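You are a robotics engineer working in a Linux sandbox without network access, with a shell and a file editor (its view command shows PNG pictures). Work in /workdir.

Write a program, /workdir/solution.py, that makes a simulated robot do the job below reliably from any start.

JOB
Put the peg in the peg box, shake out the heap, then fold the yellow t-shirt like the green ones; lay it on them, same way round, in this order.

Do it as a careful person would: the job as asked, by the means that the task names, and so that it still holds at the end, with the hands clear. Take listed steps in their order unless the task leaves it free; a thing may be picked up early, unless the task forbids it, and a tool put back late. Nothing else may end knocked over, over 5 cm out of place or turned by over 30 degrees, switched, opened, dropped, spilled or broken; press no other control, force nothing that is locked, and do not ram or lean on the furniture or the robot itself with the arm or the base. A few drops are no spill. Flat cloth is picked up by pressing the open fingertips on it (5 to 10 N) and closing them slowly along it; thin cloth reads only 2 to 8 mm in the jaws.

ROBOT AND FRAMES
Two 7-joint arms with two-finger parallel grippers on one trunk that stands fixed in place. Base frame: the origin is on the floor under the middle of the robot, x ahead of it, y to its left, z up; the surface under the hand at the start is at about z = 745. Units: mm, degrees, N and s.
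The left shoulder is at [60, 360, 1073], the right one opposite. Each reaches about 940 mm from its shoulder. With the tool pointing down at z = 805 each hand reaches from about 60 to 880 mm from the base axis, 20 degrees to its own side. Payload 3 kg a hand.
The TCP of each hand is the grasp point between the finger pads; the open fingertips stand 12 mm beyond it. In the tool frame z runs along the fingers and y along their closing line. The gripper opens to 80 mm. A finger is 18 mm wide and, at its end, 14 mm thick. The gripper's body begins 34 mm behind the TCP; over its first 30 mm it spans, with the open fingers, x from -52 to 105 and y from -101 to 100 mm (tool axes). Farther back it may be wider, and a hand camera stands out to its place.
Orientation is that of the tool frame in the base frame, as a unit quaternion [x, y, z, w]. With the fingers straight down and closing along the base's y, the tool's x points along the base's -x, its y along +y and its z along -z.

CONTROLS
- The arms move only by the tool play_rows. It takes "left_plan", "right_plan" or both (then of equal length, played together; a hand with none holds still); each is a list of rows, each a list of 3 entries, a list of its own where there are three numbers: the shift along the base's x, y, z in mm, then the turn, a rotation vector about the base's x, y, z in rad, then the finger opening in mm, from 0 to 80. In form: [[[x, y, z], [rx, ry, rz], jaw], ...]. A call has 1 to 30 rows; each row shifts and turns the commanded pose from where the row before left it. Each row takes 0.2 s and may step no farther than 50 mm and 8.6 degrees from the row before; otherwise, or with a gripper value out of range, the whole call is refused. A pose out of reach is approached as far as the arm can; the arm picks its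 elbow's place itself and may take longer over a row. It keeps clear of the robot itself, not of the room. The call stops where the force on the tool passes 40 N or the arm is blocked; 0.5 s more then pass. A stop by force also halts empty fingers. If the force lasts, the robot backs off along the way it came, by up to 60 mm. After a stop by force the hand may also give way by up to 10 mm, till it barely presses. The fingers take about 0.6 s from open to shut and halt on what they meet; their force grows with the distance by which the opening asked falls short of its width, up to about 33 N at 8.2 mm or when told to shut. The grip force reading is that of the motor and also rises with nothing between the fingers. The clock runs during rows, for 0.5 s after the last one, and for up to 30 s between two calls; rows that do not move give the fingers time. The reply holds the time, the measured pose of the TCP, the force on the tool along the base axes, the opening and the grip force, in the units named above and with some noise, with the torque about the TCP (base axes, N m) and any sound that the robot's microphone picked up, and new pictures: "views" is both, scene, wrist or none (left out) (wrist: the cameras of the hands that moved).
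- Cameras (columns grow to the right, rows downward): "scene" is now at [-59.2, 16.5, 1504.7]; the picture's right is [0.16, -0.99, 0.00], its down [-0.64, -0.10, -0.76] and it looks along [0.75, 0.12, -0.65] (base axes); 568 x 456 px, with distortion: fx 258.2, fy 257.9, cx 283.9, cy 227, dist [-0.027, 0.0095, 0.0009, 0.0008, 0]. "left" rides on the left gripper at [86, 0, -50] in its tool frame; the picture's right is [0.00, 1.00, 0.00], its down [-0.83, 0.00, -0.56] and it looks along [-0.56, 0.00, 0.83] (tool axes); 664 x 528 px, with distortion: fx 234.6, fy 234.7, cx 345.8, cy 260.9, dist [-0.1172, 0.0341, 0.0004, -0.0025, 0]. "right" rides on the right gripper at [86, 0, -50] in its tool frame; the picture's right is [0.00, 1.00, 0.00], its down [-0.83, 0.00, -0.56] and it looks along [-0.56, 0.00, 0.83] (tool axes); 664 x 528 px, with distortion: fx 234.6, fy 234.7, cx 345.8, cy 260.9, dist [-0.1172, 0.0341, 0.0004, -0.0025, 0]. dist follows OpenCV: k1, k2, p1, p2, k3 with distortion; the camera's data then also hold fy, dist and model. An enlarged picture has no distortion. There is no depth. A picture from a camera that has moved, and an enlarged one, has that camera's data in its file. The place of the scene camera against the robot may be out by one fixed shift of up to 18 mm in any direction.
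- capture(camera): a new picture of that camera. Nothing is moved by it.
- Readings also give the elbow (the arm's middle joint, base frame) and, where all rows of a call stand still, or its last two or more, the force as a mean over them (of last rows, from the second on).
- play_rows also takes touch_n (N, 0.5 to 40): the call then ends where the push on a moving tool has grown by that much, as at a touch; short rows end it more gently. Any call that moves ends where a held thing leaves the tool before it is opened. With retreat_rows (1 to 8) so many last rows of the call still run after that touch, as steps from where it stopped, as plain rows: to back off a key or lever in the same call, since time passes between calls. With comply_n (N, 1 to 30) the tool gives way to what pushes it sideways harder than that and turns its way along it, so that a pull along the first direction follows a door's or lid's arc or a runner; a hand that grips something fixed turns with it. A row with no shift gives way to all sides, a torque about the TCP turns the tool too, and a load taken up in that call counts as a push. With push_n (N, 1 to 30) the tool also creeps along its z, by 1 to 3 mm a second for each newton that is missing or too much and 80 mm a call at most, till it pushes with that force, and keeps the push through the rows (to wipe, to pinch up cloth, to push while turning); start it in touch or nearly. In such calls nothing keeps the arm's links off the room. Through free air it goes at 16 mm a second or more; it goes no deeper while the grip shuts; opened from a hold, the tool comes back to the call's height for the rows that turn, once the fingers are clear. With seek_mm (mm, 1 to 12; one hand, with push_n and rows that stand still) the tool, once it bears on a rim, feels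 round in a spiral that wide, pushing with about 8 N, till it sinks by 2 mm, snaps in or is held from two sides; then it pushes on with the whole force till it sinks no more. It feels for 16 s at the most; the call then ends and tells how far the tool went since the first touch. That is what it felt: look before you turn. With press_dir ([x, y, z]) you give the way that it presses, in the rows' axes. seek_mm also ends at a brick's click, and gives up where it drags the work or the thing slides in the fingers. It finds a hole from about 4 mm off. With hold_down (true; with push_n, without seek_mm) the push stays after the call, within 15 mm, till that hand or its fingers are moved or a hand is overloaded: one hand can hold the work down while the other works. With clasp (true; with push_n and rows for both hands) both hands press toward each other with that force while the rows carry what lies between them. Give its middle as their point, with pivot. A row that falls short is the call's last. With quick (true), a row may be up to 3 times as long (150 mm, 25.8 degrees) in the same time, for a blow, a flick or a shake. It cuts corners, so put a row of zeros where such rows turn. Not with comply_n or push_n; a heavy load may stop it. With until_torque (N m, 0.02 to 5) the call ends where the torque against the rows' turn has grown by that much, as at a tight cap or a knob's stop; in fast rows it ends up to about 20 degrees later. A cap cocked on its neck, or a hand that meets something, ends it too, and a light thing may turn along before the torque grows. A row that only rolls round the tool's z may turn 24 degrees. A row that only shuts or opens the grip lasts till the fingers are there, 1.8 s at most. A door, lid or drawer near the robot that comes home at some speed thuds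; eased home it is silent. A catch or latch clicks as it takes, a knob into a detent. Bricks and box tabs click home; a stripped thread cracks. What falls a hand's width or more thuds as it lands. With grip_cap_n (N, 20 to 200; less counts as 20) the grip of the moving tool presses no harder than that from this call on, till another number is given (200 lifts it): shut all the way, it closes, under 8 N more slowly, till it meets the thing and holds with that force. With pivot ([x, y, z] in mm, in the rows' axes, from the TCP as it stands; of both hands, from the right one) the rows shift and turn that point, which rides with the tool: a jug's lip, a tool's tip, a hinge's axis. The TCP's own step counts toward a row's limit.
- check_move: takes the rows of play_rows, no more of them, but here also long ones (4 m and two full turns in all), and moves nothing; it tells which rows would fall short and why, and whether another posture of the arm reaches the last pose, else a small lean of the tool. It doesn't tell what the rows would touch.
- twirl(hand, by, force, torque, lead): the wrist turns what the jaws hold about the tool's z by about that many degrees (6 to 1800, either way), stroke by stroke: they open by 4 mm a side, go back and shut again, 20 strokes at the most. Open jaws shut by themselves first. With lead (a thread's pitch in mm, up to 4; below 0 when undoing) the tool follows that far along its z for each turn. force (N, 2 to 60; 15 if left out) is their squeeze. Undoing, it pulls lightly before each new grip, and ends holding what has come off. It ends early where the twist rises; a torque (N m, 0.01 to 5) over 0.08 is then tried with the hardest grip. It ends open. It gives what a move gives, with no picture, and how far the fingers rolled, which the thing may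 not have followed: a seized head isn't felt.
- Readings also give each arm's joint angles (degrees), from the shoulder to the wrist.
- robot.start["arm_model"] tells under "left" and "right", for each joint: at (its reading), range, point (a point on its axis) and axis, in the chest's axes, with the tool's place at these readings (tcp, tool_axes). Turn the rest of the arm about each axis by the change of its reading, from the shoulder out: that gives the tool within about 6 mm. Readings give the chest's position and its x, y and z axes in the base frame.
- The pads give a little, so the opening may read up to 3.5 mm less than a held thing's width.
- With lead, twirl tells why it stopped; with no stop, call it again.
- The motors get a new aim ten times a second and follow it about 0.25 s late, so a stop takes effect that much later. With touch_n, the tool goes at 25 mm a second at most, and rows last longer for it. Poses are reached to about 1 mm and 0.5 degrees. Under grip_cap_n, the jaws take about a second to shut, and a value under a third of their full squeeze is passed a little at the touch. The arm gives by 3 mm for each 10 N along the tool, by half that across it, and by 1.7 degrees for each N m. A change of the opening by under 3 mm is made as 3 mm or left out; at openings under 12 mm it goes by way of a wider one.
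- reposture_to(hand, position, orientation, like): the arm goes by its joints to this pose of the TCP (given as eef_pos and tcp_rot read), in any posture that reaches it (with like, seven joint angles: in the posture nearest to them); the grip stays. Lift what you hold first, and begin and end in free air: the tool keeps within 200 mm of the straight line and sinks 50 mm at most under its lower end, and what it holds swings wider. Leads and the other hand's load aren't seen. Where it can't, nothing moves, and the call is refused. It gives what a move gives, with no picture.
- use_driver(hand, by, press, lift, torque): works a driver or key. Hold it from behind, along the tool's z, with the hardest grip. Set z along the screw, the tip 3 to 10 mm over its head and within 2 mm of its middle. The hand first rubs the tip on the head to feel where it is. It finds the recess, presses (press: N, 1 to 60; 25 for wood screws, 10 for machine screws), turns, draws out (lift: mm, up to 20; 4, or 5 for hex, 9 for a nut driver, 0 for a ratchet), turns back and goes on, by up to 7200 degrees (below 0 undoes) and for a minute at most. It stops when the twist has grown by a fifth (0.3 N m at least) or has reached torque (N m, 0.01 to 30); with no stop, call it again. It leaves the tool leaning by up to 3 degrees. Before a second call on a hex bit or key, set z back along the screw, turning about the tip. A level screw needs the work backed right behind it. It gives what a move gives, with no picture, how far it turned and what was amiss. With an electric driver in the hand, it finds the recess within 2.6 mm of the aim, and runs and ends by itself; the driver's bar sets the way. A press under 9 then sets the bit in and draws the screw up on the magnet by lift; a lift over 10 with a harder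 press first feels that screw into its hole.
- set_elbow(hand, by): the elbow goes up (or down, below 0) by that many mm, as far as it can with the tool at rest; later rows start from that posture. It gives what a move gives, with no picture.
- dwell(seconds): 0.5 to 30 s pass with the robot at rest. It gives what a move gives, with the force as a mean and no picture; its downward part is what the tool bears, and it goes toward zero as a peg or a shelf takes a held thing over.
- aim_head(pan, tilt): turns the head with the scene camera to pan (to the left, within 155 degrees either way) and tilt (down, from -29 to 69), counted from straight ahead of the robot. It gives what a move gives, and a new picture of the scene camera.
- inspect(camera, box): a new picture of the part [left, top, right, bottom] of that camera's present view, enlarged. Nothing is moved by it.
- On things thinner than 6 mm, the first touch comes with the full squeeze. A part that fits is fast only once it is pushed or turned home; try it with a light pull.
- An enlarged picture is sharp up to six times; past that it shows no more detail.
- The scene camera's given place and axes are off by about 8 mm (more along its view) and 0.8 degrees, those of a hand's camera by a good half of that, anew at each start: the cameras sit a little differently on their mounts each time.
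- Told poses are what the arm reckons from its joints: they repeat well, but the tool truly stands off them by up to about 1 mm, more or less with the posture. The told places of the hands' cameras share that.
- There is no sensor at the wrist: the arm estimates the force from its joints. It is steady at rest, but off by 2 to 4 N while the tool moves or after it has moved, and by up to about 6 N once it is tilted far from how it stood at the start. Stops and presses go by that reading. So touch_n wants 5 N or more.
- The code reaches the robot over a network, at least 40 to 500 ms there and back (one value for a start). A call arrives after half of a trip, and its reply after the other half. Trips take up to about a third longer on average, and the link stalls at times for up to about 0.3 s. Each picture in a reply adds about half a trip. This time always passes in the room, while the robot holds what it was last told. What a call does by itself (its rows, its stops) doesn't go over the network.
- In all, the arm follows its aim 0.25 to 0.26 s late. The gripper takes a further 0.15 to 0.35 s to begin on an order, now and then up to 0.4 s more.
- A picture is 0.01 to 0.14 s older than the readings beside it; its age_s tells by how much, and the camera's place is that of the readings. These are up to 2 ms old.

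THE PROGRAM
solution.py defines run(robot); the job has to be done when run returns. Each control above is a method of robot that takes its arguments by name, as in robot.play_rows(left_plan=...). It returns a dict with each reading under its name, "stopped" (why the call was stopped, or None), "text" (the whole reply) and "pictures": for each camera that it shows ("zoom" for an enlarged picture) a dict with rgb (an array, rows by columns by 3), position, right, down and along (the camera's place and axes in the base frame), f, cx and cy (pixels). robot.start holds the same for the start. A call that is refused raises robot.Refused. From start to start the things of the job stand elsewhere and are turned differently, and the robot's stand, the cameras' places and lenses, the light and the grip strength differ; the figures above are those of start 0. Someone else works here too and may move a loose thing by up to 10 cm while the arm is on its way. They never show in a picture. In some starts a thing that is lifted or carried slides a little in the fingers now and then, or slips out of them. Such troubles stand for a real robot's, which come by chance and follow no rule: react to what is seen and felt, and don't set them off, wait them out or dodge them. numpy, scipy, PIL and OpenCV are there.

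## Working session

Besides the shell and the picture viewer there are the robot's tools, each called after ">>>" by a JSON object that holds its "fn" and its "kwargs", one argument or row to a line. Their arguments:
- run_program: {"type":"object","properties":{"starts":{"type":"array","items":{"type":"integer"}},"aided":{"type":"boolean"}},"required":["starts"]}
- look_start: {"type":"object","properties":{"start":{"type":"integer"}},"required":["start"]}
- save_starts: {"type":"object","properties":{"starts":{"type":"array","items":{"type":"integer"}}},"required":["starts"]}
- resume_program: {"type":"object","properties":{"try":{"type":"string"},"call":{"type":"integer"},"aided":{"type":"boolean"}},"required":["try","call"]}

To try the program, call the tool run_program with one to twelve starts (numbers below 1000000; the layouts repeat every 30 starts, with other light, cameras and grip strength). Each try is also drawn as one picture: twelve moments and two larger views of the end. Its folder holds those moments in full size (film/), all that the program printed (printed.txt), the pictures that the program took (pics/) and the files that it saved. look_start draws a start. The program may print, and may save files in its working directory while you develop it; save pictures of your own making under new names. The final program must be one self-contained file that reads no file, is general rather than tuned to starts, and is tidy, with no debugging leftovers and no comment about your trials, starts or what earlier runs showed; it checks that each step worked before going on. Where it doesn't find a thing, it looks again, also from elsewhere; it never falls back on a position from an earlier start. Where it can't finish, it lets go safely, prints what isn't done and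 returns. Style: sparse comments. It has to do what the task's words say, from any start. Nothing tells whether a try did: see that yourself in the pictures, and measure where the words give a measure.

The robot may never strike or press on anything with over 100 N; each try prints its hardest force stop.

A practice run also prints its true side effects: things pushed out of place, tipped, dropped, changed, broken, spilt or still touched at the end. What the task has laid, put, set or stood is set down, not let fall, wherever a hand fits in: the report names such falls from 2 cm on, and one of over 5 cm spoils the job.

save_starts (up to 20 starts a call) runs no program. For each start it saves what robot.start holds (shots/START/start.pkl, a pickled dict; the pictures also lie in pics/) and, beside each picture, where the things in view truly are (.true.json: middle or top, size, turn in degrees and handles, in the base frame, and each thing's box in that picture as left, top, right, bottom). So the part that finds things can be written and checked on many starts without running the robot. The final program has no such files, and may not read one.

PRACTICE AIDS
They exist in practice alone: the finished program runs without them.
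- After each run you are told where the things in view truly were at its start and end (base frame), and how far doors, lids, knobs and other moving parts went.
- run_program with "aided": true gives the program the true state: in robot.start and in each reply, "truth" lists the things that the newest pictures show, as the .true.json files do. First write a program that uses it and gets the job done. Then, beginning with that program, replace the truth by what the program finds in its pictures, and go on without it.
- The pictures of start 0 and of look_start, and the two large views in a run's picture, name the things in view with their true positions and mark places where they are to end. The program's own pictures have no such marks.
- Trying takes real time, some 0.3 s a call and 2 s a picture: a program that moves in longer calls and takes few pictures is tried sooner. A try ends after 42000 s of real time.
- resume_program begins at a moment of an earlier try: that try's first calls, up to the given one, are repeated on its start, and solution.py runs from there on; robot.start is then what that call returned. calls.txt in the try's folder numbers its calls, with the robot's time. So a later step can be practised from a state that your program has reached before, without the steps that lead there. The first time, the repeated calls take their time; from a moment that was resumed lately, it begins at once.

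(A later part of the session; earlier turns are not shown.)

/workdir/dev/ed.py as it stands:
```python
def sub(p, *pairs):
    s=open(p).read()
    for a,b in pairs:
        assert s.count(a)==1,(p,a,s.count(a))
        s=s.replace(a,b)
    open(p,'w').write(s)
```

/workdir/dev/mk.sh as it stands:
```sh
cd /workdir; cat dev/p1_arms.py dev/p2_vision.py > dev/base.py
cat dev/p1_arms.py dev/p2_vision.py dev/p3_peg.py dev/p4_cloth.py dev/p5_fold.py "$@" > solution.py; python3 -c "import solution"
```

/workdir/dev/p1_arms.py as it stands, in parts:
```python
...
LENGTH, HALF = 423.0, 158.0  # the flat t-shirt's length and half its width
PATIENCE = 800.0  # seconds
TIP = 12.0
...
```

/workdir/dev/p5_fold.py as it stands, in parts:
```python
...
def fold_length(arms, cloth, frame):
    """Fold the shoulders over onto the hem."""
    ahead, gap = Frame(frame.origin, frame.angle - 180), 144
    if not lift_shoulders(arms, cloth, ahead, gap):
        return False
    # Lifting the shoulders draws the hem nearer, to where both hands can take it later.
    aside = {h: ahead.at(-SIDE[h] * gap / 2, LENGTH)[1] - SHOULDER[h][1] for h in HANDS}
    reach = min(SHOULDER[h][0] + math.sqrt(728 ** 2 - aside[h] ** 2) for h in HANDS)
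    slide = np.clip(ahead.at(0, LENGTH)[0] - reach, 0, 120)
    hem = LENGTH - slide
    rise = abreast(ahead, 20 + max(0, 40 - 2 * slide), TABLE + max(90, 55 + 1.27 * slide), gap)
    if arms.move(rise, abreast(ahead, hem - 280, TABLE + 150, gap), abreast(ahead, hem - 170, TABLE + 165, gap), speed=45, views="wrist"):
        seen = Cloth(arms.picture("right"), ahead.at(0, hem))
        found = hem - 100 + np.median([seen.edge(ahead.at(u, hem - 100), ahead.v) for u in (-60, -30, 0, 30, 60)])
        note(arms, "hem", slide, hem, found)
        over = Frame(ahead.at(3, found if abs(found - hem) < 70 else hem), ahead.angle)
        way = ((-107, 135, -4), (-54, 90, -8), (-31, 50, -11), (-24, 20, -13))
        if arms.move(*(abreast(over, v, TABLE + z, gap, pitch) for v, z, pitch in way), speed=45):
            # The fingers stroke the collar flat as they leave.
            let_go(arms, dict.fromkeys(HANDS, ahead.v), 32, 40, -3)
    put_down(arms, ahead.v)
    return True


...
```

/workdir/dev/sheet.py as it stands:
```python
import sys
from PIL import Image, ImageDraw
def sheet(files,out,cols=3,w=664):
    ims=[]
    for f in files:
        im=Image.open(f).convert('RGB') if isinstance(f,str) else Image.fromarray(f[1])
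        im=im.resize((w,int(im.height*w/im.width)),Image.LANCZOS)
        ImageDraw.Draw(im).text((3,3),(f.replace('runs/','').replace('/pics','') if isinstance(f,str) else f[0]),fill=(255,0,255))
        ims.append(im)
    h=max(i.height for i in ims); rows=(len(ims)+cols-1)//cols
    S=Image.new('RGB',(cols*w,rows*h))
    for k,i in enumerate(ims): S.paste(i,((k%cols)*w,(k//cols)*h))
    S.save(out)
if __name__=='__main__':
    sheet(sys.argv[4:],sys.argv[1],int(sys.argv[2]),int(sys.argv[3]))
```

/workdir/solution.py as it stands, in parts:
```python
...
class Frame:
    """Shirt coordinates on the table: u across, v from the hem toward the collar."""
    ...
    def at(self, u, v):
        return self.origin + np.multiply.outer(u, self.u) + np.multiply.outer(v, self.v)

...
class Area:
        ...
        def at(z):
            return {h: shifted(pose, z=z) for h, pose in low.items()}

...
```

```bash
cd /workdir && cat dev/p4_cloth.py
```

```text
class Area:
    """The free part of the table, and where the collar is to lie for folding."""

    def __init__(self, near, right, box, pile):
        self.near, self.box = near, box
        self.left = min(box.pts[:, 1].min(), pile.pts[:, 1].min() - 10, right + 720)
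        self.middle = np.array([590, (right + self.left) / 2])
        self.collar = np.array([max(near + 22, 315), min(self.left - 278, -55)])

    def roll(self, xy):
        """The lean that lifts the left hand's camera over the peg box when its fingertips are at xy."""
        return float(np.interp(np.linalg.norm(self.box.pts - xy - (0, 90), axis=1).min(), [45, 90], [9, 0]))


def rest(hand):
    return pose_at(hand, (520, 390 * SIDE[hand]), TABLE + 290, -45 * SIDE[hand])


def view_cloth(arms, about, z=TABLE + 4, height=470):
    """Look down on the shirt with both hands empty."""
    for shift in ((0, 0), (80, -160), (-100, 320), (0, 200), (0, -360)):
        first = [{h: arms.raised(h, TABLE + 110) for h in HANDS}]
        also = {"left": rest("left"), "jaw": dict.fromkeys(HANDS, 80)}
        about = np.add(about, shift)
        cloth = Cloth(arms.look("right", about, height, first=first, also=also), about, z)
        arrived = arms.arrived
        if not arrived:
            arms.move({h: shifted(arms.pose(h), (0, 80 * SIDE[h]), 30) for h in HANDS})
        arms.tidy()
        if arrived and cloth.area > 8000:
            return cloth
    raise Stuck("the yellow t-shirt can't be seen")


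def pinch_pose(arms, hand, xy, yaw, lean, opening):
    """Fingertips just over the surface. At the limits of its reach the hand leans less as asked, or turns."""
    z = arms.floor(xy) + (0.7 if arms.misses == 0 else -0.3)
    for turn in sorted(range(-200, 201, 10), key=lambda a: min(abs(a), abs(abs(a) - 180) + 35)):
        if abs(yaw + turn - mid_yaw(hand, xy)) < 155:
            turned = Frame((0, 0), 90 + nearest(turn, 0, 180)).at(*lean)
            for share in (1, 0.5, 0):
                pose = tips_at(hand, xy, z, yaw + turn, share * turned, opening, level=True)
                if dist(arms.feasible(hand, pose), pose) < 0.1:
                    return pose
    return None


def pinch(arms, spots, opening=40, least=0.6):
    """Press the open fingertips on the cloth and shut them slowly; spots gives each hand its xy, yaw and lean.
    Tells whether every hand then holds at least that thickness."""
    low = {h: pinch_pose(arms, h, *spot, opening) for h, spot in spots.items()}
    held = False
    if all(pose is not None for pose in low.values()):
        def at(z):
            return {h: shifted(pose, z=z) for h, pose in low.items()}

        up = {h: arms.raised(h, TABLE + 90) for h in spots}
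        if arms.move({**up, "jaw": dict.fromkeys(spots, opening)}, at(70), {**at(16), "speed": 30}):
            tilt = min(abs(rotation(pose).as_matrix()[2, 1]) for pose in low.values())
            sink = round(0.3 * tilt * opening)
            shut = [{**at(-k * sink), "jaw": dict.fromkeys(spots, (1 - k) * opening)} for k in (0.25, 0.5, 0.75, 1)]
            arms.move({**at(0), "speed": 9}, *shut, {"wait": 2})
            if "left the tool" in arms.last["text"]:
                # A thick fold that gives way between the half-shut fingers reads as a loss.
                arms.move(shut[-1], {"wait": 2})
            held = not arms.last["stopped"] and all(arms.holds(h, least) for h in spots)
    arms.misses = 0 if held else arms.misses + 1
    return held


def let_go(arms, onward, opening=40, sweep=18, rise=8):
    """Open the hands and draw them up and on, each along its own direction."""
    away = {h: shifted(arms.pose(h), sweep * np.asarray(way), rise) for h, way in onward.items()}
    clear = {h: shifted(away[h], 10 * np.asarray(way), 70) for h, way in onward.items()}
    arms.move({"jaw": dict.fromkeys(onward, opening)}, away, clear, speed=40)


def put_down(arms, onward=(0, 0), opening=36):
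    """Lower whatever cloth is still held high, well clear of the table's edge, and let go."""
    high = {h: arms.pose(h) for h in HANDS if arms.holds(h) and arms.pose(h)[2] > PILE_TOP + 40}
    if high:
        arms.move({h: pose_at(h, (max(p[0], 470), p[1]), PILE_TOP + 30, p[3]) for h, p in high.items()}, speed=45)
    busy = [h for h in HANDS if arms.jaw[h] == 0 or arms.pose(h)[2] < TABLE + 60]
    if busy:
        let_go(arms, dict.fromkeys(busy, onward), opening)


def shake(poses, times=2):
    low = {h: shifted(p, z=-70) for h, p in poses.items()}
    return [{**low, "speed": 140}, {**poses, "speed": 140}] * times


def lifted(arms, hands, by):
    return {h: shifted(arms.pose(h), z=by) for h in hands}


def spots_abreast(points, pitch=0, area=None):
    """Both hands side by side, closing across the line between them; pitch leans their tips away from the robot."""
    frame = Frame((0, 0), heading(points["left"] - points["right"]) - 90)
    spots = {}
    for hand, xy in points.items():
        across, ahead = frame.local(xy - SHOULDER[hand][:2])
        far = np.interp(math.hypot(across, ahead), [420, 560], [0, 1])
        # Close to its shoulder a hand leans well only within its arm's plane; farther out the wrists keep apart.
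        roll = (1 - far) * pitch * np.clip(across / max(ahead, 1), -1, 1)
        close, lift = dist(*points.values()) < 200, area.roll(points["left"]) if area else 0
        roll += close * far * 3 - lift if hand == "left" else -close * (far * 9 + lift / 3)
        spots[hand] = xy, frame.angle - 90 * SIDE[hand], roll * frame.u + pitch * frame.v
    return spots


def abreast(frame, v, z, gap, pitch=0, splay=0):
    """The poses of both hands side by side; splay leans the right wrist farther from the left one."""
    spots = spots_abreast({h: frame.at(-SIDE[h] * gap / 2, v) for h in HANDS}, pitch)
    return {h: tips_at(h, xy, z, yaw, lean - (h == "right") * splay * frame.u) for h, (xy, yaw, lean) in spots.items()}


def span(arms):
    return dist(*(pose[:3] + rotation(pose).apply([0, 0, TIP]) for pose in map(arms.pose, HANDS)))


def pinch_end(arms, area, frame, u, v):
    """Take the cloth at two points that lie left and right of a frame's middle."""
    right, left = sorted((frame.at(s * u, v - 4 * min(arms.misses, 3)) for s in (1, -1)), key=lambda p: p[1])
    return pinch(arms, spots_abreast({"left": left, "right": right}, 0, area))


def tip_spot(arms, hand, cloth, score):
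    tip, inward = cloth.tip(score)
    yaw = easy_yaw(hand, tip, heading(inward), 360)
    return tip + (14 + 14 * min(arms.misses, 3)) * inward, yaw, (0, 0)


def trail(arms, hand, start, end, yaw):
    """Shake what the hand holds, then trail it over the table so that its lowest tip lies last."""
    top = {hand: pose_at(hand, start, start[2], yaw)}
    arms.move(lifted(arms, [hand], 150), top, *shake(top), {hand: pose_at(hand, end, end[2], yaw), "speed": 65})
    return arms.arrived and arms.holds(hand)


def open_heap(arms, area, cloth):
    """Take the heap by its top and shake it out."""
    top = cloth.pts[np.argmax(cloth.depth(cloth.pts) - cloth.away(cloth.pts.mean(0)))]
    x, y = area.near + 300, max(area.left - 170, -90)
    for z in (70, 45, 25):
        over = {"right": pose_at("right", top, TABLE + 155, 90), "jaw": {"right": 50}}
        arms.move(over, {"right": pose_at("right", top, TABLE + z, 90), "speed": 40}, {"jaw": {"right": 0}})
        if arms.holds("right"):
            arms.misses = 0
            break
    held = arms.holds("right") or pinch(arms, {"right": (top, 90, (0, 0))})
    shaken = held and trail(arms, "right", (x, y, TABLE + 470), (x, y - 400, TABLE + 40), -55)
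    put_down(arms)
    return shaken


def spread(arms, area):
    """Shake the cloth between both hands and lay it down away from the robot."""
    frame, gap = Frame((max(400, area.near + 60), max(area.middle[1], area.collar[1] - 30)), 0), span(arms)
    high = abreast(frame, 0, TABLE + 385, gap)
    arms.move(lifted(arms, HANDS, 90), high, *shake(high, 3), abreast(frame, 0, TABLE + 305, gap),
              {**abreast(frame, 330, TABLE + 20, gap), "speed": 60})
    put_down(arms, (1, 0))


def hang_out(arms, area):
    """Trail what the right hand holds to the right, which leaves a true corner for the left hand."""
    x, y = area.near + 270, area.middle[1] + 230
    arms.move({"left": pose_at("left", (470, max(y + 330, 390)), TABLE + 260, -45)})
    return trail(arms, "right", (x, y, TABLE + 540), (x, y - 550, TABLE + 50), 80) and "hung"


def hang_by_tip(arms, area, cloth, score):
    return pinch(arms, {"right": tip_spot(arms, "right", cloth, score)}) and hang_out(arms, area)


def draw_out(arms, area, spot):
    """Hang the cloth from the left hand and take its lowest tip with the right; spread it if these are far corners."""
    x, y = within("left", np.array([area.near + 260, max(area.middle[1] - 230, -330)]), 840)
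    start, end = np.array([x, y, TABLE + 540]), np.array([max(area.near + 170, 420), y + 560, TABLE + 95])
    arms.move({"left": pose_at("left", spot[0], TABLE + 140, easy_yaw("left", spot[0], spot[1])),
               "right": pose_at("right", (470, min(y - 330, -390)), TABLE + 260, 45)})
    if not (pinch(arms, {"left": spot}) and trail(arms, "left", start, end, -80)):
        return None
    about = (start + 0.25 * (end - start))[:2]
    for _ in range(3):
        first = [{"right": arms.raised("right", TABLE + 110), "jaw": {"right": 80}}]
        cloth = Cloth(arms.look("right", about, 380, 80, first), about)
        score = cloth.away(end[:2]) * (cloth.pts[:, 1] < end[1])
        if cloth.area > 5000 and pinch(arms, {"right": tip_spot(arms, "right", cloth, score)}):
            note(arms, "span", "right", span(arms))
            if span(arms) > 435:
                spread(arms, area)
                return "spread"
            let_go(arms, {"left": (0, 1)})
            return hang_out(arms, area)
    return None


def open_further(arms, area, cloth, last):
    """Work from tip to tip. After a spread, the one on the right is the true corner."""
    if arms.misses > 2:
        return open_heap(arms, area, cloth) and "heap"
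    level = arms.floor(cloth.pts, 35) == np.minimum(arms.floor(cloth.pts, -35), PILE_TOP)
    score = cloth.away(cloth.pts.mean(0) + (0, 160 if last == "spread" else -160)) * level * (cloth.pts[:, 0] > area.near + 25)
    spot = tip_spot(arms, "left", cloth, score)
    if last == "spread" or pinch_pose(arms, "left", *spot, 40) is None:
        return hang_by_tip(arms, area, cloth, score)
    return draw_out(arms, area, spot)


def spread_by_hem(arms, area, hem):
    """Shake the shirt upside down, which frees its shoulders, and lay those down nearest to the robot."""
    if not pinch_end(arms, area, hem, HALF - 20, -10):
        return False
    frame, gap = Frame((max(370, area.near + 50), area.collar[1]), 0), span(arms)
    high = abreast(frame, 120, TABLE + LENGTH + 100, gap)
    arms.move(lifted(arms, HANDS, 150), high, *shake(high, 3), abreast(frame, 0, TABLE + LENGTH + 10, gap),
              {**abreast(frame, 440, TABLE + 50, gap), "speed": 55})
    put_down(arms, (1, 0))
    return True


def lay_flat(arms, area, collar):
    """Take the shirt by its shoulders, shake it and lay it down, collar toward the robot."""
    if not pinch_end(arms, area, collar, HALF, top_edge(HALF) - 8):
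        return False
    gap, drop = span(arms), LENGTH + top_edge(HALF) - 10
    frame = Frame(area.collar + (LENGTH - drop, 0), 0)
    high = abreast(frame, drop - 40, TABLE + drop + 100, gap)
    if arms.move(lifted(arms, HANDS, 150), high, *shake(high, 3)):
        arms.move(abreast(frame, min(drop + 95, 850 - frame.origin[0]), TABLE + drop + 45, gap), {"wait": 1},
                  abreast(frame, 50, TABLE + 28, gap), {**abreast(frame, 0, TABLE + 8, gap), "speed": 30}, speed=48)
    put_down(arms, (-1, 0))
    return True


def sleeve_tip(cloth, frame, side):
    u, v = frame.local(cloth.pts)
    return cloth.tip(side * u - 0.3 * np.abs(v + 90))[0]


def flatten(arms, area, cloth):
    """Shake the shirt out till it lies flat and face down, collar toward the robot. Gives its outline and frame."""
    done = [None]
    while True:
        (collar, collar_misfit), (hem, hem_misfit) = find_collar(cloth), find_hem(cloth)
        slack = 4.8 if cloth.area > 115000 else 3.3 if cloth.area > 76000 else 0
        has_collar = collar_misfit < slack and abs(collar.v[0]) > 0.5 and arms.misses < 3
        has_hem = hem_misfit < 6 and abs(hem.v[0]) > 0.5 and arms.misses < 5
        note(arms, "state", done[-1], cloth.area, cloth.printed, collar_misfit, hem_misfit, arms.misses)
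        if has_collar and done[-1] == "shoulders" and not cloth.printed:
            frame, misfit = fit_shirt(cloth, collar)
            sleeves = [abs(frame.local(sleeve_tip(cloth, frame, s))[0]) for s in (1, -1)]
            note(arms, "flat", frame.origin, frame.angle, misfit, sleeves)
            if misfit < 7 and min(sleeves) > HALF + 12 and dist(frame.origin, area.collar) < 45 and frame.v[0] < -0.99:
                return cloth, Frame(frame.origin, nearest(frame.angle, 180))
        if arms.last["t"] - arms.robot.start["t"] > PATIENCE:
            raise Stuck("the t-shirt won't lie flat")
        if cloth.printed and cloth.area > 115000 and (has_collar and collar.v[0] < 0 or has_hem and hem.v[0] > 0):
            # Bringing its left sleeve to the right turns it over.
            step = hang_by_tip(arms, area, cloth, cloth.pts @ (-0.3, 1))
        elif has_collar and (done[-1] != "shoulders" or not has_hem and done[-2] != "shoulders"):
            step = lay_flat(arms, area, collar) and "shoulders"
        elif has_hem and done[-2:] != ["hem"] * 2:
            step = spread_by_hem(arms, area, hem) and "hem"
        else:
            step = open_further(arms, area, cloth, done[-1])
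        done += [step] if step else []
        put_down(arms)
        cloth = view_cloth(arms, area.collar + (LENGTH / 2 if step == "shoulders" else 260, 0))
```

```bash
cd /workdir && cat dev/p2_vision.py dev/p3_peg.py
```

```text
def project(pic, pts):
    d = np.asarray(pts, float) - pic["position"]
    z = np.maximum(d @ pic["along"], 1e-3)
    x, y = np.clip(d @ pic["right"] / z, -5, 5), np.clip(d @ pic["down"] / z, -5, 5)
    k1, k2, p1, p2, k3 = pic.get("dist", np.zeros(5))
    r2 = x * x + y * y
    s = 1 + r2 * (k1 + r2 * (k2 + r2 * k3))
    u = x * s + 2 * p1 * x * y + p2 * (r2 + 2 * x * x)
    v = y * s + p1 * (r2 + 2 * y * y) + 2 * p2 * x * y
    return np.stack([pic["cx"] + pic["f"] * u, pic["cy"] + pic.get("fy", pic["f"]) * v], -1)


class Plan:
    """A picture redrawn to scale on the level plane at height z."""

    def __init__(self, pic, z=TABLE, cell=2.0, about=(640, 0), half=(480, 820), place=None):
        self.pic, self.z, self.cell, self.origin = pic, z, cell, np.add(about, half).astype(float)
        grid = self.origin - cell * np.moveaxis(np.indices([int(2 * h / cell) for h in half]), 0, -1)
        world = place(grid) if place else np.dstack([grid, np.full(grid.shape[:2], z)])
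        uv = project(pic, world).astype(np.float32)
        self.rgb = cv2.remap(pic["rgb"], uv[..., 0], uv[..., 1], cv2.INTER_LINEAR)
        self.seen = ((uv > 0) & (uv < np.subtract(pic["rgb"].shape[1::-1], 1))).all(-1)
        smooth = cv2.GaussianBlur(self.rgb.astype(np.float32), (0, 0), 0.8)
        r, g, b = np.moveaxis(np.log(smooth + 6), -1, 0)
        wood_rg, wood_gb, wood_b = wood_colour(pic)
        # Colours are taken relative to the table's; a clipped red channel says nothing about hue.
        self.red, self.gold, self.light = r - g - wood_rg, g - b - wood_gb, b - wood_b
        self.red[(smooth[..., 0] > 245) & (self.red < 0) & (self.gold > -0.15)] = 0

    def points(self, mask):
        return self.origin - self.cell * np.argwhere(mask)

    def sample(self, image, pts):
        at = np.moveaxis((self.origin - pts) / self.cell, -1, 0)
        return ndi.map_coordinates(np.asarray(image, float), at, order=1, mode="nearest")

    def yellow(self):
        return self.gold - 1.5 * np.maximum(np.abs(self.red + 0.03) - 0.03, 0) > 0.2

    def blue(self):
        return (self.gold < -0.46) & (self.red < -0.33)

    def green(self):
        return (self.red < -0.48) & (self.gold > -0.3)

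    def white(self):
        return (np.abs(self.red + 0.2) < 0.09) & (np.abs(self.gold + 0.3) < 0.16) & (self.light > -0.6)

    def brown(self):
        return (self.red - 0.6 * self.gold > 0.13) & (self.red > 0)

    def wood(self):
        return (np.abs(self.red - 0.4 * self.gold) < 0.07) & (np.abs(self.gold - 0.03) < 0.17) & (self.light > -0.9)


def table_tint(pic):
    """The table's log ratios of red to green and green to blue, as this camera shows them."""
    rgb = cv2.blur(pic["rgb"], (5, 5))
    u, v = project(pic, np.mgrid[360:940:12, -400:450:12, TABLE:TABLE + 1].reshape(3, -1).T).astype(int).T
    seen = (u >= 0) & (u < rgb.shape[1]) & (v >= 0) & (v < 0.8 * rgb.shape[0])
    r, g, b = np.log(rgb[v[seen], u[seen]] + 6.0).T
    return (np.median(r - g), np.median(g - b)) if seen.sum() > 300 else (0.2, 0.37)


def wood_colour(pic):
    px = cv2.resize(pic["rgb"], None, fx=0.25, fy=0.25, interpolation=cv2.INTER_AREA).reshape(-1, 3).astype(float)
    (r, g, b), (rg, gb) = np.log(px + 6).T, pic["tint"]
    wood = (np.abs(r - g - rg - 0.02) < 0.16) & (np.abs(g - b - gb - 0.03) < 0.18) & (g - b - gb > r - g - rg - 0.16)
    wood &= (px[:, 0] < 250) & (px[:, 1] > 60)
    if wood.sum() < 50:
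        return rg, gb, np.median(b)
    return np.median((r - g)[wood]), np.median((g - b)[wood]), np.median(b[wood])


def blobs(mask, least=20):
    """The filled connected parts of a mask, largest first."""
    labels, _ = ndi.label(ndi.binary_opening(mask))
    sizes = np.bincount(labels.ravel())
    return [ndi.binary_fill_holes(labels == k) for k in np.argsort(-sizes)[:13] if k and sizes[k] >= least]


class Rect:
    """The tightest rectangle round some points; axis runs along its length."""

    def __init__(self, pts, cell):
        centre, (a, b), angle = cv2.minAreaRect(pts.astype(np.float32))
        self.pts, self.centre = pts, np.array(centre)
        self.length, self.width = max(a, b) + cell, min(a, b) + cell
        self.axis = toward(angle if a >= b else angle + 90)
        self.fill = len(pts) * cell ** 2 / (self.length * self.width)

    def frame(self):
        return Frame(self.centre, heading(self.axis))

    def covers(self, pts, margin):
        u, v = self.frame().local(pts)
        return (np.abs(u) < self.width / 2 + margin) & (np.abs(v) < self.length / 2 + margin)


def find_peg(pic, z=TABLE + 20):
    plan = Plan(pic, z)
    for blob in blobs(ndi.binary_closing(ndi.binary_opening(plan.blue(), np.ones((2, 2))), np.ones((3, 3)), 3), 100):
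        peg = Rect(plan.points(blob), plan.cell)
        if 45 < peg.length < 120 and peg.width < 55:
            peg.axis = np.linalg.eigh(np.cov(peg.pts.T))[1][:, 1]
            return peg
    return None


def find_box(pic):
    plan = Plan(pic, TABLE + 52)
    for blob in blobs(ndi.binary_closing(plan.white()), 600):
        box = Rect(plan.points(blob), plan.cell)
        if not (85 < box.length < 175 and 60 < box.width < 150 and box.fill > 0.78):
            continue
        ring = ndi.binary_dilation(blob, iterations=8) & ~ndi.binary_dilation(blob, iterations=2)
        if ((plan.red > -0.12) & plan.seen)[ring].mean() > 0.8 and plan.brown()[blob].mean() < 0.04:
            return box
    return None


def find_pile(pic, z=TABLE + 30):
    """The green pile; its axis points from the print to the collar."""
    plan = Plan(pic, z)
    for blob in blobs(plan.green(), 3000)[:1]:
        hull = np.zeros(blob.shape, np.uint8)
        cv2.fillConvexPoly(hull, cv2.convexHull(np.argwhere(blob)[:, ::-1].astype(np.int32)), 1)
        pile = Rect(plan.points(hull > 0), plan.cell)
        pile.whole = plan.seen[ndi.binary_dilation(hull, iterations=4)].all() and pile.fill > 0.88
        marks = blobs(ndi.binary_erosion(hull, iterations=6) & plan.white() & ~blob | blob & plan.white(), 150)
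        pile.mark = plan.points(marks[0]).mean(0) if marks else None
        if marks and (pile.centre - pile.mark) @ pile.axis < 0:
            pile.axis = -pile.axis
        return pile
    return None


def table_corner(*pics):
    """The x of the table's near edge and the y of its right one."""
    for pic in pics:
        plan = Plan(pic, cell=4, about=(600, -200), half=(520, 700))
        for top in blobs(ndi.binary_opening(plan.wood() | plan.yellow(), iterations=3), 5000)[:1]:
            return np.percentile(plan.points(top), 0.3, axis=0)
    raise Stuck("the table's edges can't be seen")


class Cloth:
    """The yellow shirt's outline in one picture."""

    def __init__(self, pic, about, z=TABLE + 4):
        self.plan = plan = Plan(pic, z, about=about, half=(400, 480))
        yellow = plan.yellow()
        parts = blobs(yellow, 400)
        self.mask = parts[0] if parts else np.zeros_like(yellow)
        if parts:
            # The print belongs to the shirt, also where it runs over an edge.
            reach = int(40 / plan.cell)
            near = ndi.distance_transform_edt(~self.mask) < reach
            inner = ndi.distance_transform_edt(near) > reach
            self.mask = blobs(ndi.binary_closing(yellow | self.mask | inner & ~plan.wood() & (plan.gold < 0.02)))[0]
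        self.pts = plan.points(self.mask)
        self.area = len(self.pts) * plan.cell ** 2
        inside, outside = ndi.distance_transform_edt(self.mask), ndi.distance_transform_edt(~self.mask)
        self.printed = (ndi.binary_erosion(self.mask, iterations=8) & plan.white()).sum() * plan.cell ** 2 > 600
        self.field = ndi.gaussian_filter(np.where(self.mask, inside - 0.5, 0.5 - outside), 0.7) * plan.cell

    def depth(self, pts):
        """How far inside the outline the points lie; negative outside."""
        return self.plan.sample(self.field, np.atleast_2d(pts))

    def away(self, xy):
        return np.linalg.norm(self.pts - xy, axis=1)

    def outline(self):
        line = max(cv2.findContours(self.mask.astype(np.uint8), cv2.RETR_EXTERNAL, cv2.CHAIN_APPROX_NONE)[0], key=len)
        return self.plan.origin - self.plan.cell * line[:, 0, ::-1]

    def edge(self, start, direction):
        """How far from start the cloth ends along a direction."""
        steps = np.arange(0, 330.0)
        inside = steps[self.depth(start + np.outer(steps, direction)) > 0]
        return inside.max() if len(inside) else 0.0

    def tip(self, score):
        """The point that scores highest, and the direction into the cloth from there."""
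        p = self.pts[np.argsort(score)[-5:]].mean(0)
        return p, unit(self.pts[np.linalg.norm(self.pts - p, axis=1) < 50].mean(0) - p)


class Frame:
    """Shirt coordinates on the table: u across, v from the hem toward the collar."""

    def __init__(self, origin, angle):
        self.origin, self.angle = np.asarray(origin, float), angle
        self.v, self.u = toward(angle), toward(angle - 90)

    def at(self, u, v):
        return self.origin + np.multiply.outer(u, self.u) + np.multiply.outer(v, self.v)

    def local(self, pts):
        return (pts - self.origin) @ self.u, (pts - self.origin) @ self.v


def top_edge(u):
    """The shirt's upper edge, below the line through the tips of its collar."""
    return np.interp(np.abs(u), [0, 25, 42, 53, 70, 140, 250], [-12, -9, -3, 0, -9, -40, -97])


def find_end(cloth, u, v):
    """The frame in which an end of the shirt, given by points on its edge, fits the outline best, and the misfit in mm."""
    def misfit(x):
        frame = Frame(x[:2], x[2])
        body = np.minimum(cloth.depth(frame.at(np.linspace(-70, 70, 6), np.full(6, -53))) - 15, 0)
        return np.r_[cloth.depth(frame.at(u, v)), 0.3 * body]

    line = cloth.outline()
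    seeds = []
    for k in range(0, len(line), 4):
        chord = line[(k + 28) % len(line)] - line[(k - 28) % len(line)]
        for angle in (heading(chord) + 90, heading(chord) - 90):
            seeds.append(np.r_[line[k] - v[len(v) // 2] * toward(angle), angle])
    seeds.sort(key=lambda x: np.mean(misfit(x) ** 2))
    best = min((least_squares(misfit, x, x_scale=[1, 1, 0.5], max_nfev=20) for x in seeds[:10]), key=lambda fit: fit.cost)
    return Frame(best.x[:2], best.x[2]), math.sqrt(2 * best.cost / len(u))


def find_collar(cloth):
    u = np.r_[np.linspace(-150, -80, 6), np.linspace(-70, 70, 21), np.linspace(80, 150, 6)]
    return find_end(cloth, u, top_edge(u))


def find_hem(cloth):
    side = np.linspace(-150, -25, 6)
    return find_end(cloth, np.r_[[-HALF] * 6, np.linspace(-135, 135, 15), [HALF] * 6], np.r_[side, np.zeros(15), side])


def fit_shirt(cloth, guess, folded=()):
    """Fit the flat shirt to the outline, leaving out sides that are folded in. Gives its frame and the misfit."""
    u = np.linspace(-75 if -1 in folded else -130, 75 if 1 in folded else 130, 14)
    parts = [(u, top_edge(u)), (u, np.full(14, -LENGTH))]
    parts += [(np.full(10, s * HALF), np.linspace(15 - LENGTH, -200, 10)) for s in (1, -1) if s not in folded]
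    u, v = np.concatenate(parts, axis=1)
    along = np.linspace(20 - LENGTH, -60, 10)

    def misfit(x):
        frame = Frame(x[:2], x[2])
        creases = [cloth.depth(frame.at(np.full(10, s * x[3]), along)) for s in folded if len(folded) == 2]
        return np.concatenate([cloth.depth(frame.at(u, v)), *creases])

    fit = least_squares(misfit, np.r_[guess.origin, guess.angle, 0.6 * HALF], loss="soft_l1", f_scale=4,
                        x_scale=[1, 1, 0.3, 1], max_nfev=40)
    return Frame(fit.x[:2], fit.x[2]), math.sqrt(np.mean(fit.fun ** 2))


class Packet:
    """The folded shirt, collar away from the robot; its frame lies in its middle."""

    def __init__(self, cloth):
        rect = Rect(cloth.pts, cloth.plan.cell)
        guess = Frame(rect.centre, nearest(heading(rect.axis), 0, 90))
        across, along = np.r_[-76:-51:8, 52:77:8], np.linspace(15, 160, 8)

        def misfit(x):
            u, v = np.r_[across, [-x[3]] * 8, [x[3]] * 8], np.r_[np.zeros(8), along, along]
            return cloth.depth(Frame(x[:2], x[2]).at(u, v))

        x = np.r_[guess.at(0, guess.local(cloth.pts)[1].min()), guess.angle, 92]
        x = least_squares(misfit, x, loss="soft_l1", f_scale=3, max_nfev=40).x
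        crease = Frame(x[:2], x[2])
        u, v = crease.local(cloth.pts)
        self.cloth, self.width, self.length = cloth, 2 * x[3], v.max()
        self.frame = Frame(crease.at(0, self.length / 2), crease.angle)
        self.stray = max(np.abs(u).max() - x[3], -v.min())
        marks = blobs(cloth.mask & cloth.plan.white(), 400)
        self.front_up = bool(marks) and dist(cloth.plan.points(marks[0]).mean(0), crease.at(0, 57)) < 24


def viewpoint(hand, xy, height, yaw):
    """The pose that puts the hand's camera that high over xy, with its clear field centred there."""
    pose = np.array([0, 0, 0, yaw, *(-17 * toward(yaw))], float)
    pose[:3] = np.array([xy[0], xy[1], TABLE + height]) - rotation(pose).apply([86, 0, -50])
    back = unit(SHOULDER[hand][:2] - pose[:2])
    while stretch_of(hand, pose) > 690:
        pose[:2] += back * height * 0.0175
        pose[4:] -= back
    return pose


def mount_error(pic, pose, opening):
    """How far a hand's camera sits from its told place (tool axes), going by the two black finger pads."""
    rot = rotation(pose)
    dark = -np.log(pic["rgb"].max(-1).astype(np.float32) + 10)
    box = np.array([[x, opening / 2 + y, z] for x in (-9, 9) for y in (0, 10) for z in (-5, 11)])
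    pads, found = [], []
    for side in (1, -1):
        corners = pose[:3] + rot.apply(box * [1, side, 1])
        middle = project(pic, corners.mean(0))
        shape = np.zeros((81, 81), np.float32)
        cv2.fillConvexPoly(shape, cv2.convexHull(np.round(project(pic, corners) - middle + 40).astype(np.int32)), 1)
        edges = cv2.GaussianBlur(shape, (0, 0), 2) - cv2.GaussianBlur(shape, (0, 0), 7)
        score = cv2.matchTemplate(cv2.getRectSubPix(dark, (181, 181), tuple(middle)), edges, cv2.TM_CCORR)
        pads.append(corners.mean(0))
        found.append(middle + cv2.minMaxLoc(score)[3] - 50)
    fit = least_squares(lambda t: (project(pic, pads - rot.apply(t)) - found).ravel(), np.zeros(3))
    return fit.x if fit.cost < 12 and np.linalg.norm(fit.x) < 20 else None


def survey(arms, near):
    """Look for peg and box from above, first at the given spot and then round it."""
    for shift in ((0, 0), (-90, 60), (40, -120), (0, 160), (-160, -160)):
        pic = arms.look("left", np.add(near, shift), 330, first=[{"left": arms.raised("left", TABLE + 120), "speed": 40}])
        peg, box = find_peg(pic), find_box(pic)
        if peg and box:
            return peg, box
    raise Stuck("the peg or its box can't be seen")


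def in_box(peg, box):
    u, v = box.frame().local(peg.centre)
    return abs(u) < box.width / 2 - 12 and abs(v) < box.length / 2 - 20


def pick_peg(arms, peg, box, wary):
    yaw = easy_yaw("left", peg.centre, heading(peg.axis))
    for _ in range(4):
        aim, yaw = peg.centre, nearest(heading(peg.axis), yaw, 180)
        arms.move({"left": pose_at("left", aim, TABLE + 105, yaw), "jaw": {"left": 38}}, {"wait": 1}, views="wrist")
        peg = find_peg(arms.picture("left"))
        if peg is None:
            return False
        if dist(peg.centre, aim) < 10 and abs(nearest(heading(peg.axis) - yaw, 0, 180)) < 10:
            break
    aim, yaw = peg.centre, nearest(heading(peg.axis), yaw, 180)
    lean = 14 * unit(box.centre - aim) * wary
    if not arms.move({"left": pose_at("left", aim, TABLE + 72, yaw, lean)}, speed=40):
        return False
    arms.move({"left": pose_at("left", aim, TABLE + TIP + 2, yaw, lean)}, speed=10, touch_n=7)
    grip = shifted(arms.pose("left"), z=4 if arms.last["stopped"] else 0)
    arms.move({"left": grip}, {"wait": 1}, {"jaw": {"left": 0}}, grip_cap_n=20)
    arms.move({"left": pose_at("left", aim, TABLE + 100, yaw, lean)}, speed=30)
    return arms.holds("left", 5)


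def set_peg(arms, xy, yaw):
    """Lower the peg, if it is still held, till it touches; let go unless it has met the box's rim."""
    if arms.holds("left", 5) and arms.move({"left": pose_at("left", xy, TABLE + 90, yaw)}, speed=40):
        arms.move({"left": pose_at("left", xy, TABLE + 18, yaw)}, speed=10, touch_n=6)
        if arms.pose("left")[2] < TABLE + 62:
            arms.move({"left": shifted(arms.pose("left"), z=2)}, {"jaw": {"left": arms.opening("left") + 10}})
        arms.move({"left": arms.raised("left", TABLE + 120)}, speed=40)


def place_peg(arms, box):
    """Set the peg down askew, where the fingers have the most room."""
    held = arms.pose("left")
    yaw = min((easy_yaw("left", box.centre, heading(box.axis) + s) for s in (42, -42)), key=lambda a: abs(a - held[3]))
    box = find_box(arms.look("left", box.centre, 240, yaw)) or find_box(arms.look("left", box.centre, 380))
    if box:
        set_peg(arms, box.centre, min((nearest(heading(box.axis) + s, yaw, 180) for s in (42, -42)), key=lambda a: abs(a - yaw)))


def stow_peg(arms, near):
    for attempt in range(6):
        peg, box = survey(arms, near)
        if in_box(peg, box):
            arms.move({"left": shifted(arms.pose("left"), z=10), "jaw": {"left": 80}}, grip_cap_n=200, views="wrist")
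            return box
        near = (peg.centre + box.centre) / 2
        if pick_peg(arms, peg, box, wary=attempt % 2):
            picked = arms.pose("left")
            for _ in range(3):
                if arms.holds("left", 5):
                    place_peg(arms, box)
            set_peg(arms, picked[:2], picked[3])
    raise Stuck("the peg won't go into its box")
```

```bash
cd /workdir && cat dev/dbg.py dev/e6.py dev/st4.py dev/v4.py dev/notes.sh dev/mock.sh; ls; ls runs 2>/dev/null | tail -5
```

```text
import time, traceback
T0 = time.time()
np.set_printoptions(precision=0, suppress=True, linewidth=200)
def log(*a):
    with open("log.txt", "a") as f:
        print(*a, file=f)
def truth(rep, name):
    return [t for t in rep.get("truth", []) if t["name"] == name]

class Spy:
    def __init__(self, robot):
        self._r = robot; self.start = robot.start; self.Refused = robot.Refused; self.n = 0
        log("T0", T0)
    def __getattr__(self, name):
        def call(**kw):
            self.n += 1
            rep = getattr(self._r, name)(**kw)
            hs = [h for h in HANDS if h + "_plan" in kw]
            who = "/".join(f.name for f in traceback.extract_stack()[-7:-1] if f.name not in ("move", "play", "run", "<module>", "main"))
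            s = f"#{self.n} +{time.time()-T0:.0f} t={rep.get('t')} [{who}] {name if name != 'play_rows' else ''} " + " ".join(f"{k}={v}" for k, v in kw.items() if "plan" not in k)
            if hs: s += f" rows={len(kw[hs[0]+'_plan'])}"
            for h in hs if name == "play_rows" else []:
                s += f" | {h[0]} {np.array(rep[h+'_eef_pos'][:2])} {rep[h+'_eef_pos'][2]} o={rep[h+'_opening']} F={np.array(rep[h+'_wrist_force'])} q={[int(v) for v in rep[h+'_joint angles']]}"
            extra = [l for l in rep["text"].split("\n") if not l.startswith(("t:", "left_", "right_", "chest", "head pan", "left joints", "right joints", "pictures", "stops so far")) and l]
            if extra and name not in ("capture", "inspect"): s += f" TEXT {extra}"
            t = truth(rep, "yellow t-shirt")
            if t:
                s += "\n      T " + str([[int(v) for v in p] for p in t[0]["own_corners"] + [t[0]["neck"]]]) + " size " + str([round(dist(t[0]["corners"][i][:2], t[0]["corners"][i - 1][:2])) for i in range(4)]) + str({k: v for k, v in t[0].items() if k not in ("name", "own_corners", "neck", "corners", "centre", "box")})
            log(s)
            return rep
        return call


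ARMS = []
def note(arms, what, *values):
    ARMS[:] = [arms]
    log("NOTE", what, *[np.round(v, 1).tolist() if not isinstance(v, (str, bool, np.bool_, type(None))) else v for v in values])
    if arms.last["t"] > LIMIT.get(what, 900) or what in ("state", "again", "folded") and time.time() - T0 > REAL:
        raise Stuck("time cap " + what)

LIMIT = {}; REAL = 9000
real_pinch_pose = pinch_pose
def pinch_pose(arms, hand, xy, yaw, lean, opening):
    p = real_pinch_pose(arms, hand, xy, yaw, lean, opening)
    log("   PP", hand[0], np.round(xy), round(yaw), np.round(lean), "->", None if p is None else (round(float(p[2]), 1), round(p[3] - yaw), np.round(p[4:]).astype(int).tolist()))
    return p
job = run
def run(robot):
    R = Spy(robot)
    job(R)
    R.inspect(camera="scene", box=[100, 120, 460, 420])
import sys,glob,re,ast,numpy as np,math
def loc(p,o,a):
    a=math.radians(a); d=np.subtract(p[:2],o); return np.array([d@[math.sin(a),-math.cos(a)], d@[math.cos(a),math.sin(a)]]).round().astype(int).tolist()
for pat in sys.argv[1:]:
  for f in sorted(glob.glob(f'runs/{pat}*/log.txt')):
    L=open(f).read().split('\n'); T=None; cur=[]
    for l in L:
        if l.startswith('      T'): T=np.array(ast.literal_eval(re.search(r'\[\[.*?\]\]',l).group(0)))
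        if l.startswith('NOTE area'): w=re.findall(r'-?[\d.]+',l); pile=[float(w[6]),float(w[7])]; pw=float(w[8])
        if l.startswith('NOTE folded'):
            g=re.findall(r'\[.*?\]',l); c=ast.literal_eval(g[-1]); o=ast.literal_eval(g[1]); a=float(l.split(g[1])[1].split()[0])
            pull=float(l.split(g[0])[1].split()[0])
            if len(c)==5: cur.append(f"p{pull:.0f} L1={np.mean(c):.0f}")
            if len(c)==10: cur.append(f"L{[int(v) for v in c[:5]]} R{[int(v) for v in c[5:]]} a{a:.0f} n{loc(T[4],o,a)[0]}".replace(', ',','))
        if l.startswith('NOTE packet'):
            g=re.findall(r'\[.*?\]',l); o=ast.literal_eval(g[0]); r=l.split(g[0])[1].split()
            cur.append(f"| P a{r[0]} {r[1]}x{r[2]} s{r[3]} n{loc(T[4],o,float(r[0]))} h{loc((T[0]+T[1])/2,o,float(r[0]))}")
        if l.startswith('NOTE stacked'):
            cur.append('| S '+l[13:].replace(', ',',').replace('.0','')+f" N{T[4][:2].tolist()}")
    print(f[5:17].replace('_start','.'),' '.join(cur))
import sys,glob,re; sys.path.insert(0,'/workdir/dev')
from pv import *
ims=[]
for d in ([f'runs/{sys.argv[2]}_start{s}' for s in sys.argv[4:]] or sorted(glob.glob(f'runs/{sys.argv[2]}_*'))):
    F=[f for f in sorted(glob.glob(d+'/pics/*_left.png')) if abs(json.load(open(f.replace('.png','.json')))['position'][2]-1145)<10]
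    if not F: continue
    px,py=load(F[-1])['position'][:2]
    ims.append(top(F[-1],(px-150,px+150),(py-140,py+140),z=790,cell=0.6))
c=int(sys.argv[3]); sheet(ims,sys.argv[1],c,min(466,1600//c))
for d in runs/$1_*; do echo "== $d"; grep -E "NOTE|TEXT" $d/log.txt | grep -vE "NOTE (area|grip|lifted|state None [0-9.]* False [0-9. ]* 0$)" | grep -v peg | sed 's/ rows=.*TEXT/ TEXT/; s/hand out of reach, approached as far as the arm can//; s/NOTE //; s/\.0\b//g; s/, / /g' | cut -c1-200; done
cd /workdir; sh dev/mk.sh dev/dbg.py dev/e6.py dev/fake.py; cd out; for k in "$@"; do rm -f log.txt; python3 ../dev/mock.py $k 2>&1 | tail -7; grep -A1 REACH log.txt | cut -c1-110 | grep -v "^--" | head -6; cp log.txt log$k.txt; done; cd ..; sh dev/mk.sh dev/dbg.py dev/e6.py; date
dev
out
pics
runs
shots
solution.py
start0
032_start357
032_start365
032_start369
032_start380
032_start385
```

```bash
cd /workdir && ls runs | cut -d_ -f1 | uniq -c | tr '\n' ' '; echo; python3 dev/st4.py 026 | cut -c1-330
```

```text
      1 004       3 005      12 006      12 007       6 008      12 009       1 010       1 011      12 012       2 013      12 014       1 015       1 016       1 017      12 018      12 022       1 023       1 024       1 025      12 026       1 027      12 028       6 029      12 030      12 031      12 032 
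026.216 p0 L1=93 L[92,93,94,94,93] R[94,92,91,93,96] a180 n0 | P a-0.9 184.4x218.7 s2.2 n[-3, 105] h[3, 84] | S [0.5,1.3] 1.5 189.1 215 3.2 [10,5.6,1.6,0.4] N[539, 353]
026.218 p0 L1=96 L[91,89,89,90,94] R[82,86,93,95,96] a177 n1 | P a-2.5 188.7x215.2 s3.0 n[-14, 92] h[-1, 82] | S [2.2,-0.1] 0.5 192.6 217 2.4 [9.3,6.2,-1.1,2.3] N[489, 404]
026.221 p0 L1=99 L[94,94,98,97,91] R[97,95,97,94,94] a180 n0 | P a0.2 194.4x218.6 s4.2 n[-3, 100] h[11, 80] | S [1.4,-0.9] -0 203.9 211.7 3 [15.5,13.2,-3.8,-1.1] N[483, 371]
026.222 p0 L1=98 L[98,93,93,93,96] R[95,94,94,97,95] a179 n-4 | P a-0.5 190.2x216.7 s4.6 n[8, 98] h[-3, 83] | S [-2.7,-1.9] -3 201.4 220 4 [16,18,1,7] N[501, 394]
026.223 p0 L1=98 L[88,89,93,92,92] R[89,88,90,94,95] a179 n-6 | P a-1.8 183.3x216.8 s2.4 n[2, 102] h[-5, 82] | S [-4.8,2.2] -2.6 187.4 215.1 3.1 [-0,15.2,-1.1,-0.1] N[491, 341]
026.226 p0 L1=97 L[96,93,96,96,97] R[93,94,93,99,100] a180 n0 | P a0.7 193.3x226.4 s3.3 n[-10, 99] h[4, 69] | S [-7.7,-6] -0.7 198.9 214.9 2.9 [2,19.1,-8.2,6.8] N[492, 373]
026.227 p0 L1=96 L[94,91,93,91,92] R[93,91,90,92,93] a180 n2 | P a1.0 182.4x219.1 s2.9 n[-4, 97] h[0, 77] | S [-1.6,-2.7] 1.5 191.4 215 2.9 [7,9,-2,4] N[493, 369]
026.228 p0 L1=94 L[95,95,97,98,97] R[98,96,97,99,98] a179 n10 | P a-0.4 191.8x222.6 s2.1 n[-17, 98] h[-2, 77] | S [3.2,-5.8] 2.5 194.8 210.5 1.1 [14.3,6,-8.3,5.4] N[490, 420]
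026.229 p0 L1=99 L[91,91,91,89,90] R[90,90,91,92,85] a177 n-7 | P a-2.6 181.1x218.7 s2.0 n[8, 105] h[-4, 85] | S [1.6,-1.5] 1.4 186.3 219 2.2 [7.2,2,-1.8,3.4] N[498, 374]
026.231 p0 L1=100 L[99,93,93,92,87] R[96,93,92,93,90] a181 n-1 | P a3.2 183.4x219.2 s7.2 n[6, 99] h[9, 78] | S [-0.5,-4.1] 0.1 191.6 222.3 4.7 [9.4,7.4,-0.9,8.7] N[493, 353]
026.232 p0 L1=89 L[88,87,88,93,95] R[89,88,88,95,96] a179 n9 | P a0.2 186.0x218.9 s3.4 n[-19, 97] h[1, 72] | S [-3.3,1.9] -0.7 187 214.9 4.7 [1.4,8.1,0.5,2] N[493, 385]
026.233 p0 L1=90 L[91,91,92,93,94] R[90,89,93,96,93] a179 n6 | P a2.3 186.6x223.7 s3.9 n[-7, 104] h[7, 71] | S [-4.9,-1.4] -0.5 192.8 213.9 5.2 [2.1,16.9,-3,3.3] N[532, 313]
```

```bash
cd /workdir && ls runs/030_start272 runs/026_* | head -40; ls out | tail -30; df -h /workdir | tail -1
```

```text
runs/026_start216:
calls.txt
film.png
log.txt
printed.txt
solution.py

runs/026_start218:
calls.txt
film.png
log.txt
printed.txt
solution.py

runs/026_start221:
calls.txt
film.png
log.txt
printed.txt
solution.py

runs/026_start222:
calls.txt
film.png
log.txt
printed.txt
solution.py

runs/026_start223:
calls.txt
film.png
log.txt
printed.txt
solution.py

runs/026_start226:
calls.txt
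film.png
log.txt
printed.txt
log12.txt
log13.txt
log14.txt
log15.txt
log16.txt
log17.txt
log18.txt
log19.txt
log2.txt
log20.txt
log21.txt
log22.txt
log23.txt
log24.txt
log25.txt
log26.txt
log27.txt
log28.txt
log29.txt
log3.txt
log4.txt
log5.txt
log6.txt
log7.txt
log8.txt
log9.txt
m14.png
sc0.png
sc1.png
sc2.png
/dev/vda        252G  2.5G   79G   4% /
```

```bash
cd /workdir && python3 dev/st4.py 031 | cut -c1-420; for d in runs/031_*; do echo -n "$d $(ls $d/pics 2>/dev/null | wc -l)  "; done; cat dev/pv.py dev/v9.py
```

```text
031.290 p100 L1=78
031.300 
031.302 
031.304 
031.305 
031.309 
031.310 
031.314 
031.315 
031.325 
031.326 
031.329 
runs/031_start290 44  runs/031_start300 60  runs/031_start302 66  runs/031_start304 64  runs/031_start305 74  runs/031_start309 86  runs/031_start310 54  runs/031_start314 66  runs/031_start315 58  runs/031_start325 62  runs/031_start326 58  runs/031_start329 58  import sys,json,glob; sys.path.insert(0,'/workdir/dev')
import numpy as np, cv2
from PIL import Image
from sheet import sheet
from base import project
def load(f):
    p=json.load(open(f.replace('.png','.json'))); p={k:(np.array(v,float) if isinstance(v,list) else v) for k,v in p.items()}
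    p['rgb']=np.array(Image.open(f).convert('RGB'))
    import re; from base import table_tint
    f0=re.sub(r'/\d+_(\w+)\.png$',r'/000_\1.png',f)
    p['tint']=table_tint(p) if f0==f else load(f0)['tint'] if 'zoom' not in f else (.2,.37)
    return p
def top(f,xs=(220,880),ys=(-420,300),z=749,cell=1.0,grid=100):
    p=load(f) if isinstance(f,str) else f
    x,y=np.meshgrid(np.arange(xs[1],xs[0],-cell),np.arange(ys[1],ys[0],-cell),indexing='ij')
    uv=project(p,np.stack([x,y,x*0+z],-1)).astype(np.float32)
    im=cv2.remap(p['rgb'],uv[...,0],uv[...,1],cv2.INTER_CUBIC)
    for gx in range(0,1200,grid):
        for gy in range(-900,900,grid):
            cv2.drawMarker(im,(int((ys[1]-gy)/cell),int((xs[1]-gx)/cell)),(0,0,255),cv2.MARKER_CROSS,5)
        cv2.putText(im,str(gx),(0,int((xs[1]-gx)/cell)),0,.4,(0,0,255))
    for gy in range(-900,900,grid): cv2.putText(im,str(gy),(int((ys[1]-gy)/cell)-10,im.shape[0]-3),0,.4,(0,0,255))
    return (f.replace('runs/','').replace('/pics','') if isinstance(f,str) else '',im)
import sys,glob; sys.path.insert(0,'/workdir/dev')
from pv import *
# out cols run:start:from:count  -- the state views (right hand, 470 high)
ims=[]
for a in sys.argv[3:]:
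    run,s,k,n=a.split(':'); d=f'runs/{run}_start{s}'
    F=[f for f in sorted(glob.glob(d+'/pics/*_right.png'))[1:] if abs(json.load(open(f.replace('.png','.json')))['position'][2]-1215)<12]
    for i,f in list(enumerate(F))[int(k)-1:][:int(n)]:
        y=int(load(f)['position'][1]); im=top(f,(340,820),(y-330,y+330),cell=1.5)
        ims.append(im)
c=int(sys.argv[2]); sheet(ims,sys.argv[1],c,1760//c)
```

```bash
cd /workdir && cat dev/ed.py && PYTHONPATH=dev python3 - <<'E'
from ed import sub
sub('dev/p1_arms.py','PATIENCE = 800.0','PATIENCE = 1200.0')
sub('dev/p5_fold.py','over = Frame(ahead.at(3, found','over = Frame(ahead.at(6, found')
E
sh dev/mock.sh 0; grep -n "over = Frame\|PATIENCE =" solution.py
```

```text
def sub(p, *pairs):
    s=open(p).read()
    for a,b in pairs:
        assert s.count(a)==1,(p,a,s.count(a))
        s=s.replace(a,b)
    open(p,'w').write(s)
Not done: fold the t-shirt, lay it on the green ones (the t-shirt won't lie flat).
END 0 813.0
   REACH right [435. 497. 900.] 727
   REACH right [435. 497. 876.] 731
   REACH right [435. 497. 852.] 736
   REACH right [435. 497. 852.] 736
#96 +7 t=173.8 [do_job/flatten/open_further/open_heap]  quick=True rows=13 | r [435. 497.] 852.4 o=3.0 F=[0. 0
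   REACH right [435. 497. 927.] 723
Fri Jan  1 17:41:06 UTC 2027
18:PATIENCE = 800.0  # seconds
938:        over = Frame(ahead.at(3, found if abs(found - hem) < 70 else hem), ahead.angle)Traceback (most recent call last):
  File "<stdin>", line 2, in <module>
  File "/workdir/dev/ed.py", line 3, in sub
    for a,b in pairs:
        ^^^
ValueError: too many values to unpack (expected 2)
```

```bash
cd /workdir && PYTHONPATH=dev python3 - <<'E'
from ed import sub
sub('dev/p1_arms.py',('PATIENCE = 800.0','PATIENCE = 1200.0'))
sub('dev/p5_fold.py',('over = Frame(ahead.at(3, found','over = Frame(ahead.at(6, found'))
E
sh dev/mk.sh dev/dbg.py dev/e6.py; grep -n "over = Frame\|PATIENCE =" solution.py; tail -5 solution.py
```

```text
18:PATIENCE = 1200.0  # seconds
938:        over = Frame(ahead.at(6, found if abs(found - hem) < 70 else hem), ahead.angle)
job = run
def run(robot):
    R = Spy(robot)
    job(R)
    R.inspect(camera="scene", box=[100, 120, 460, 420])
```

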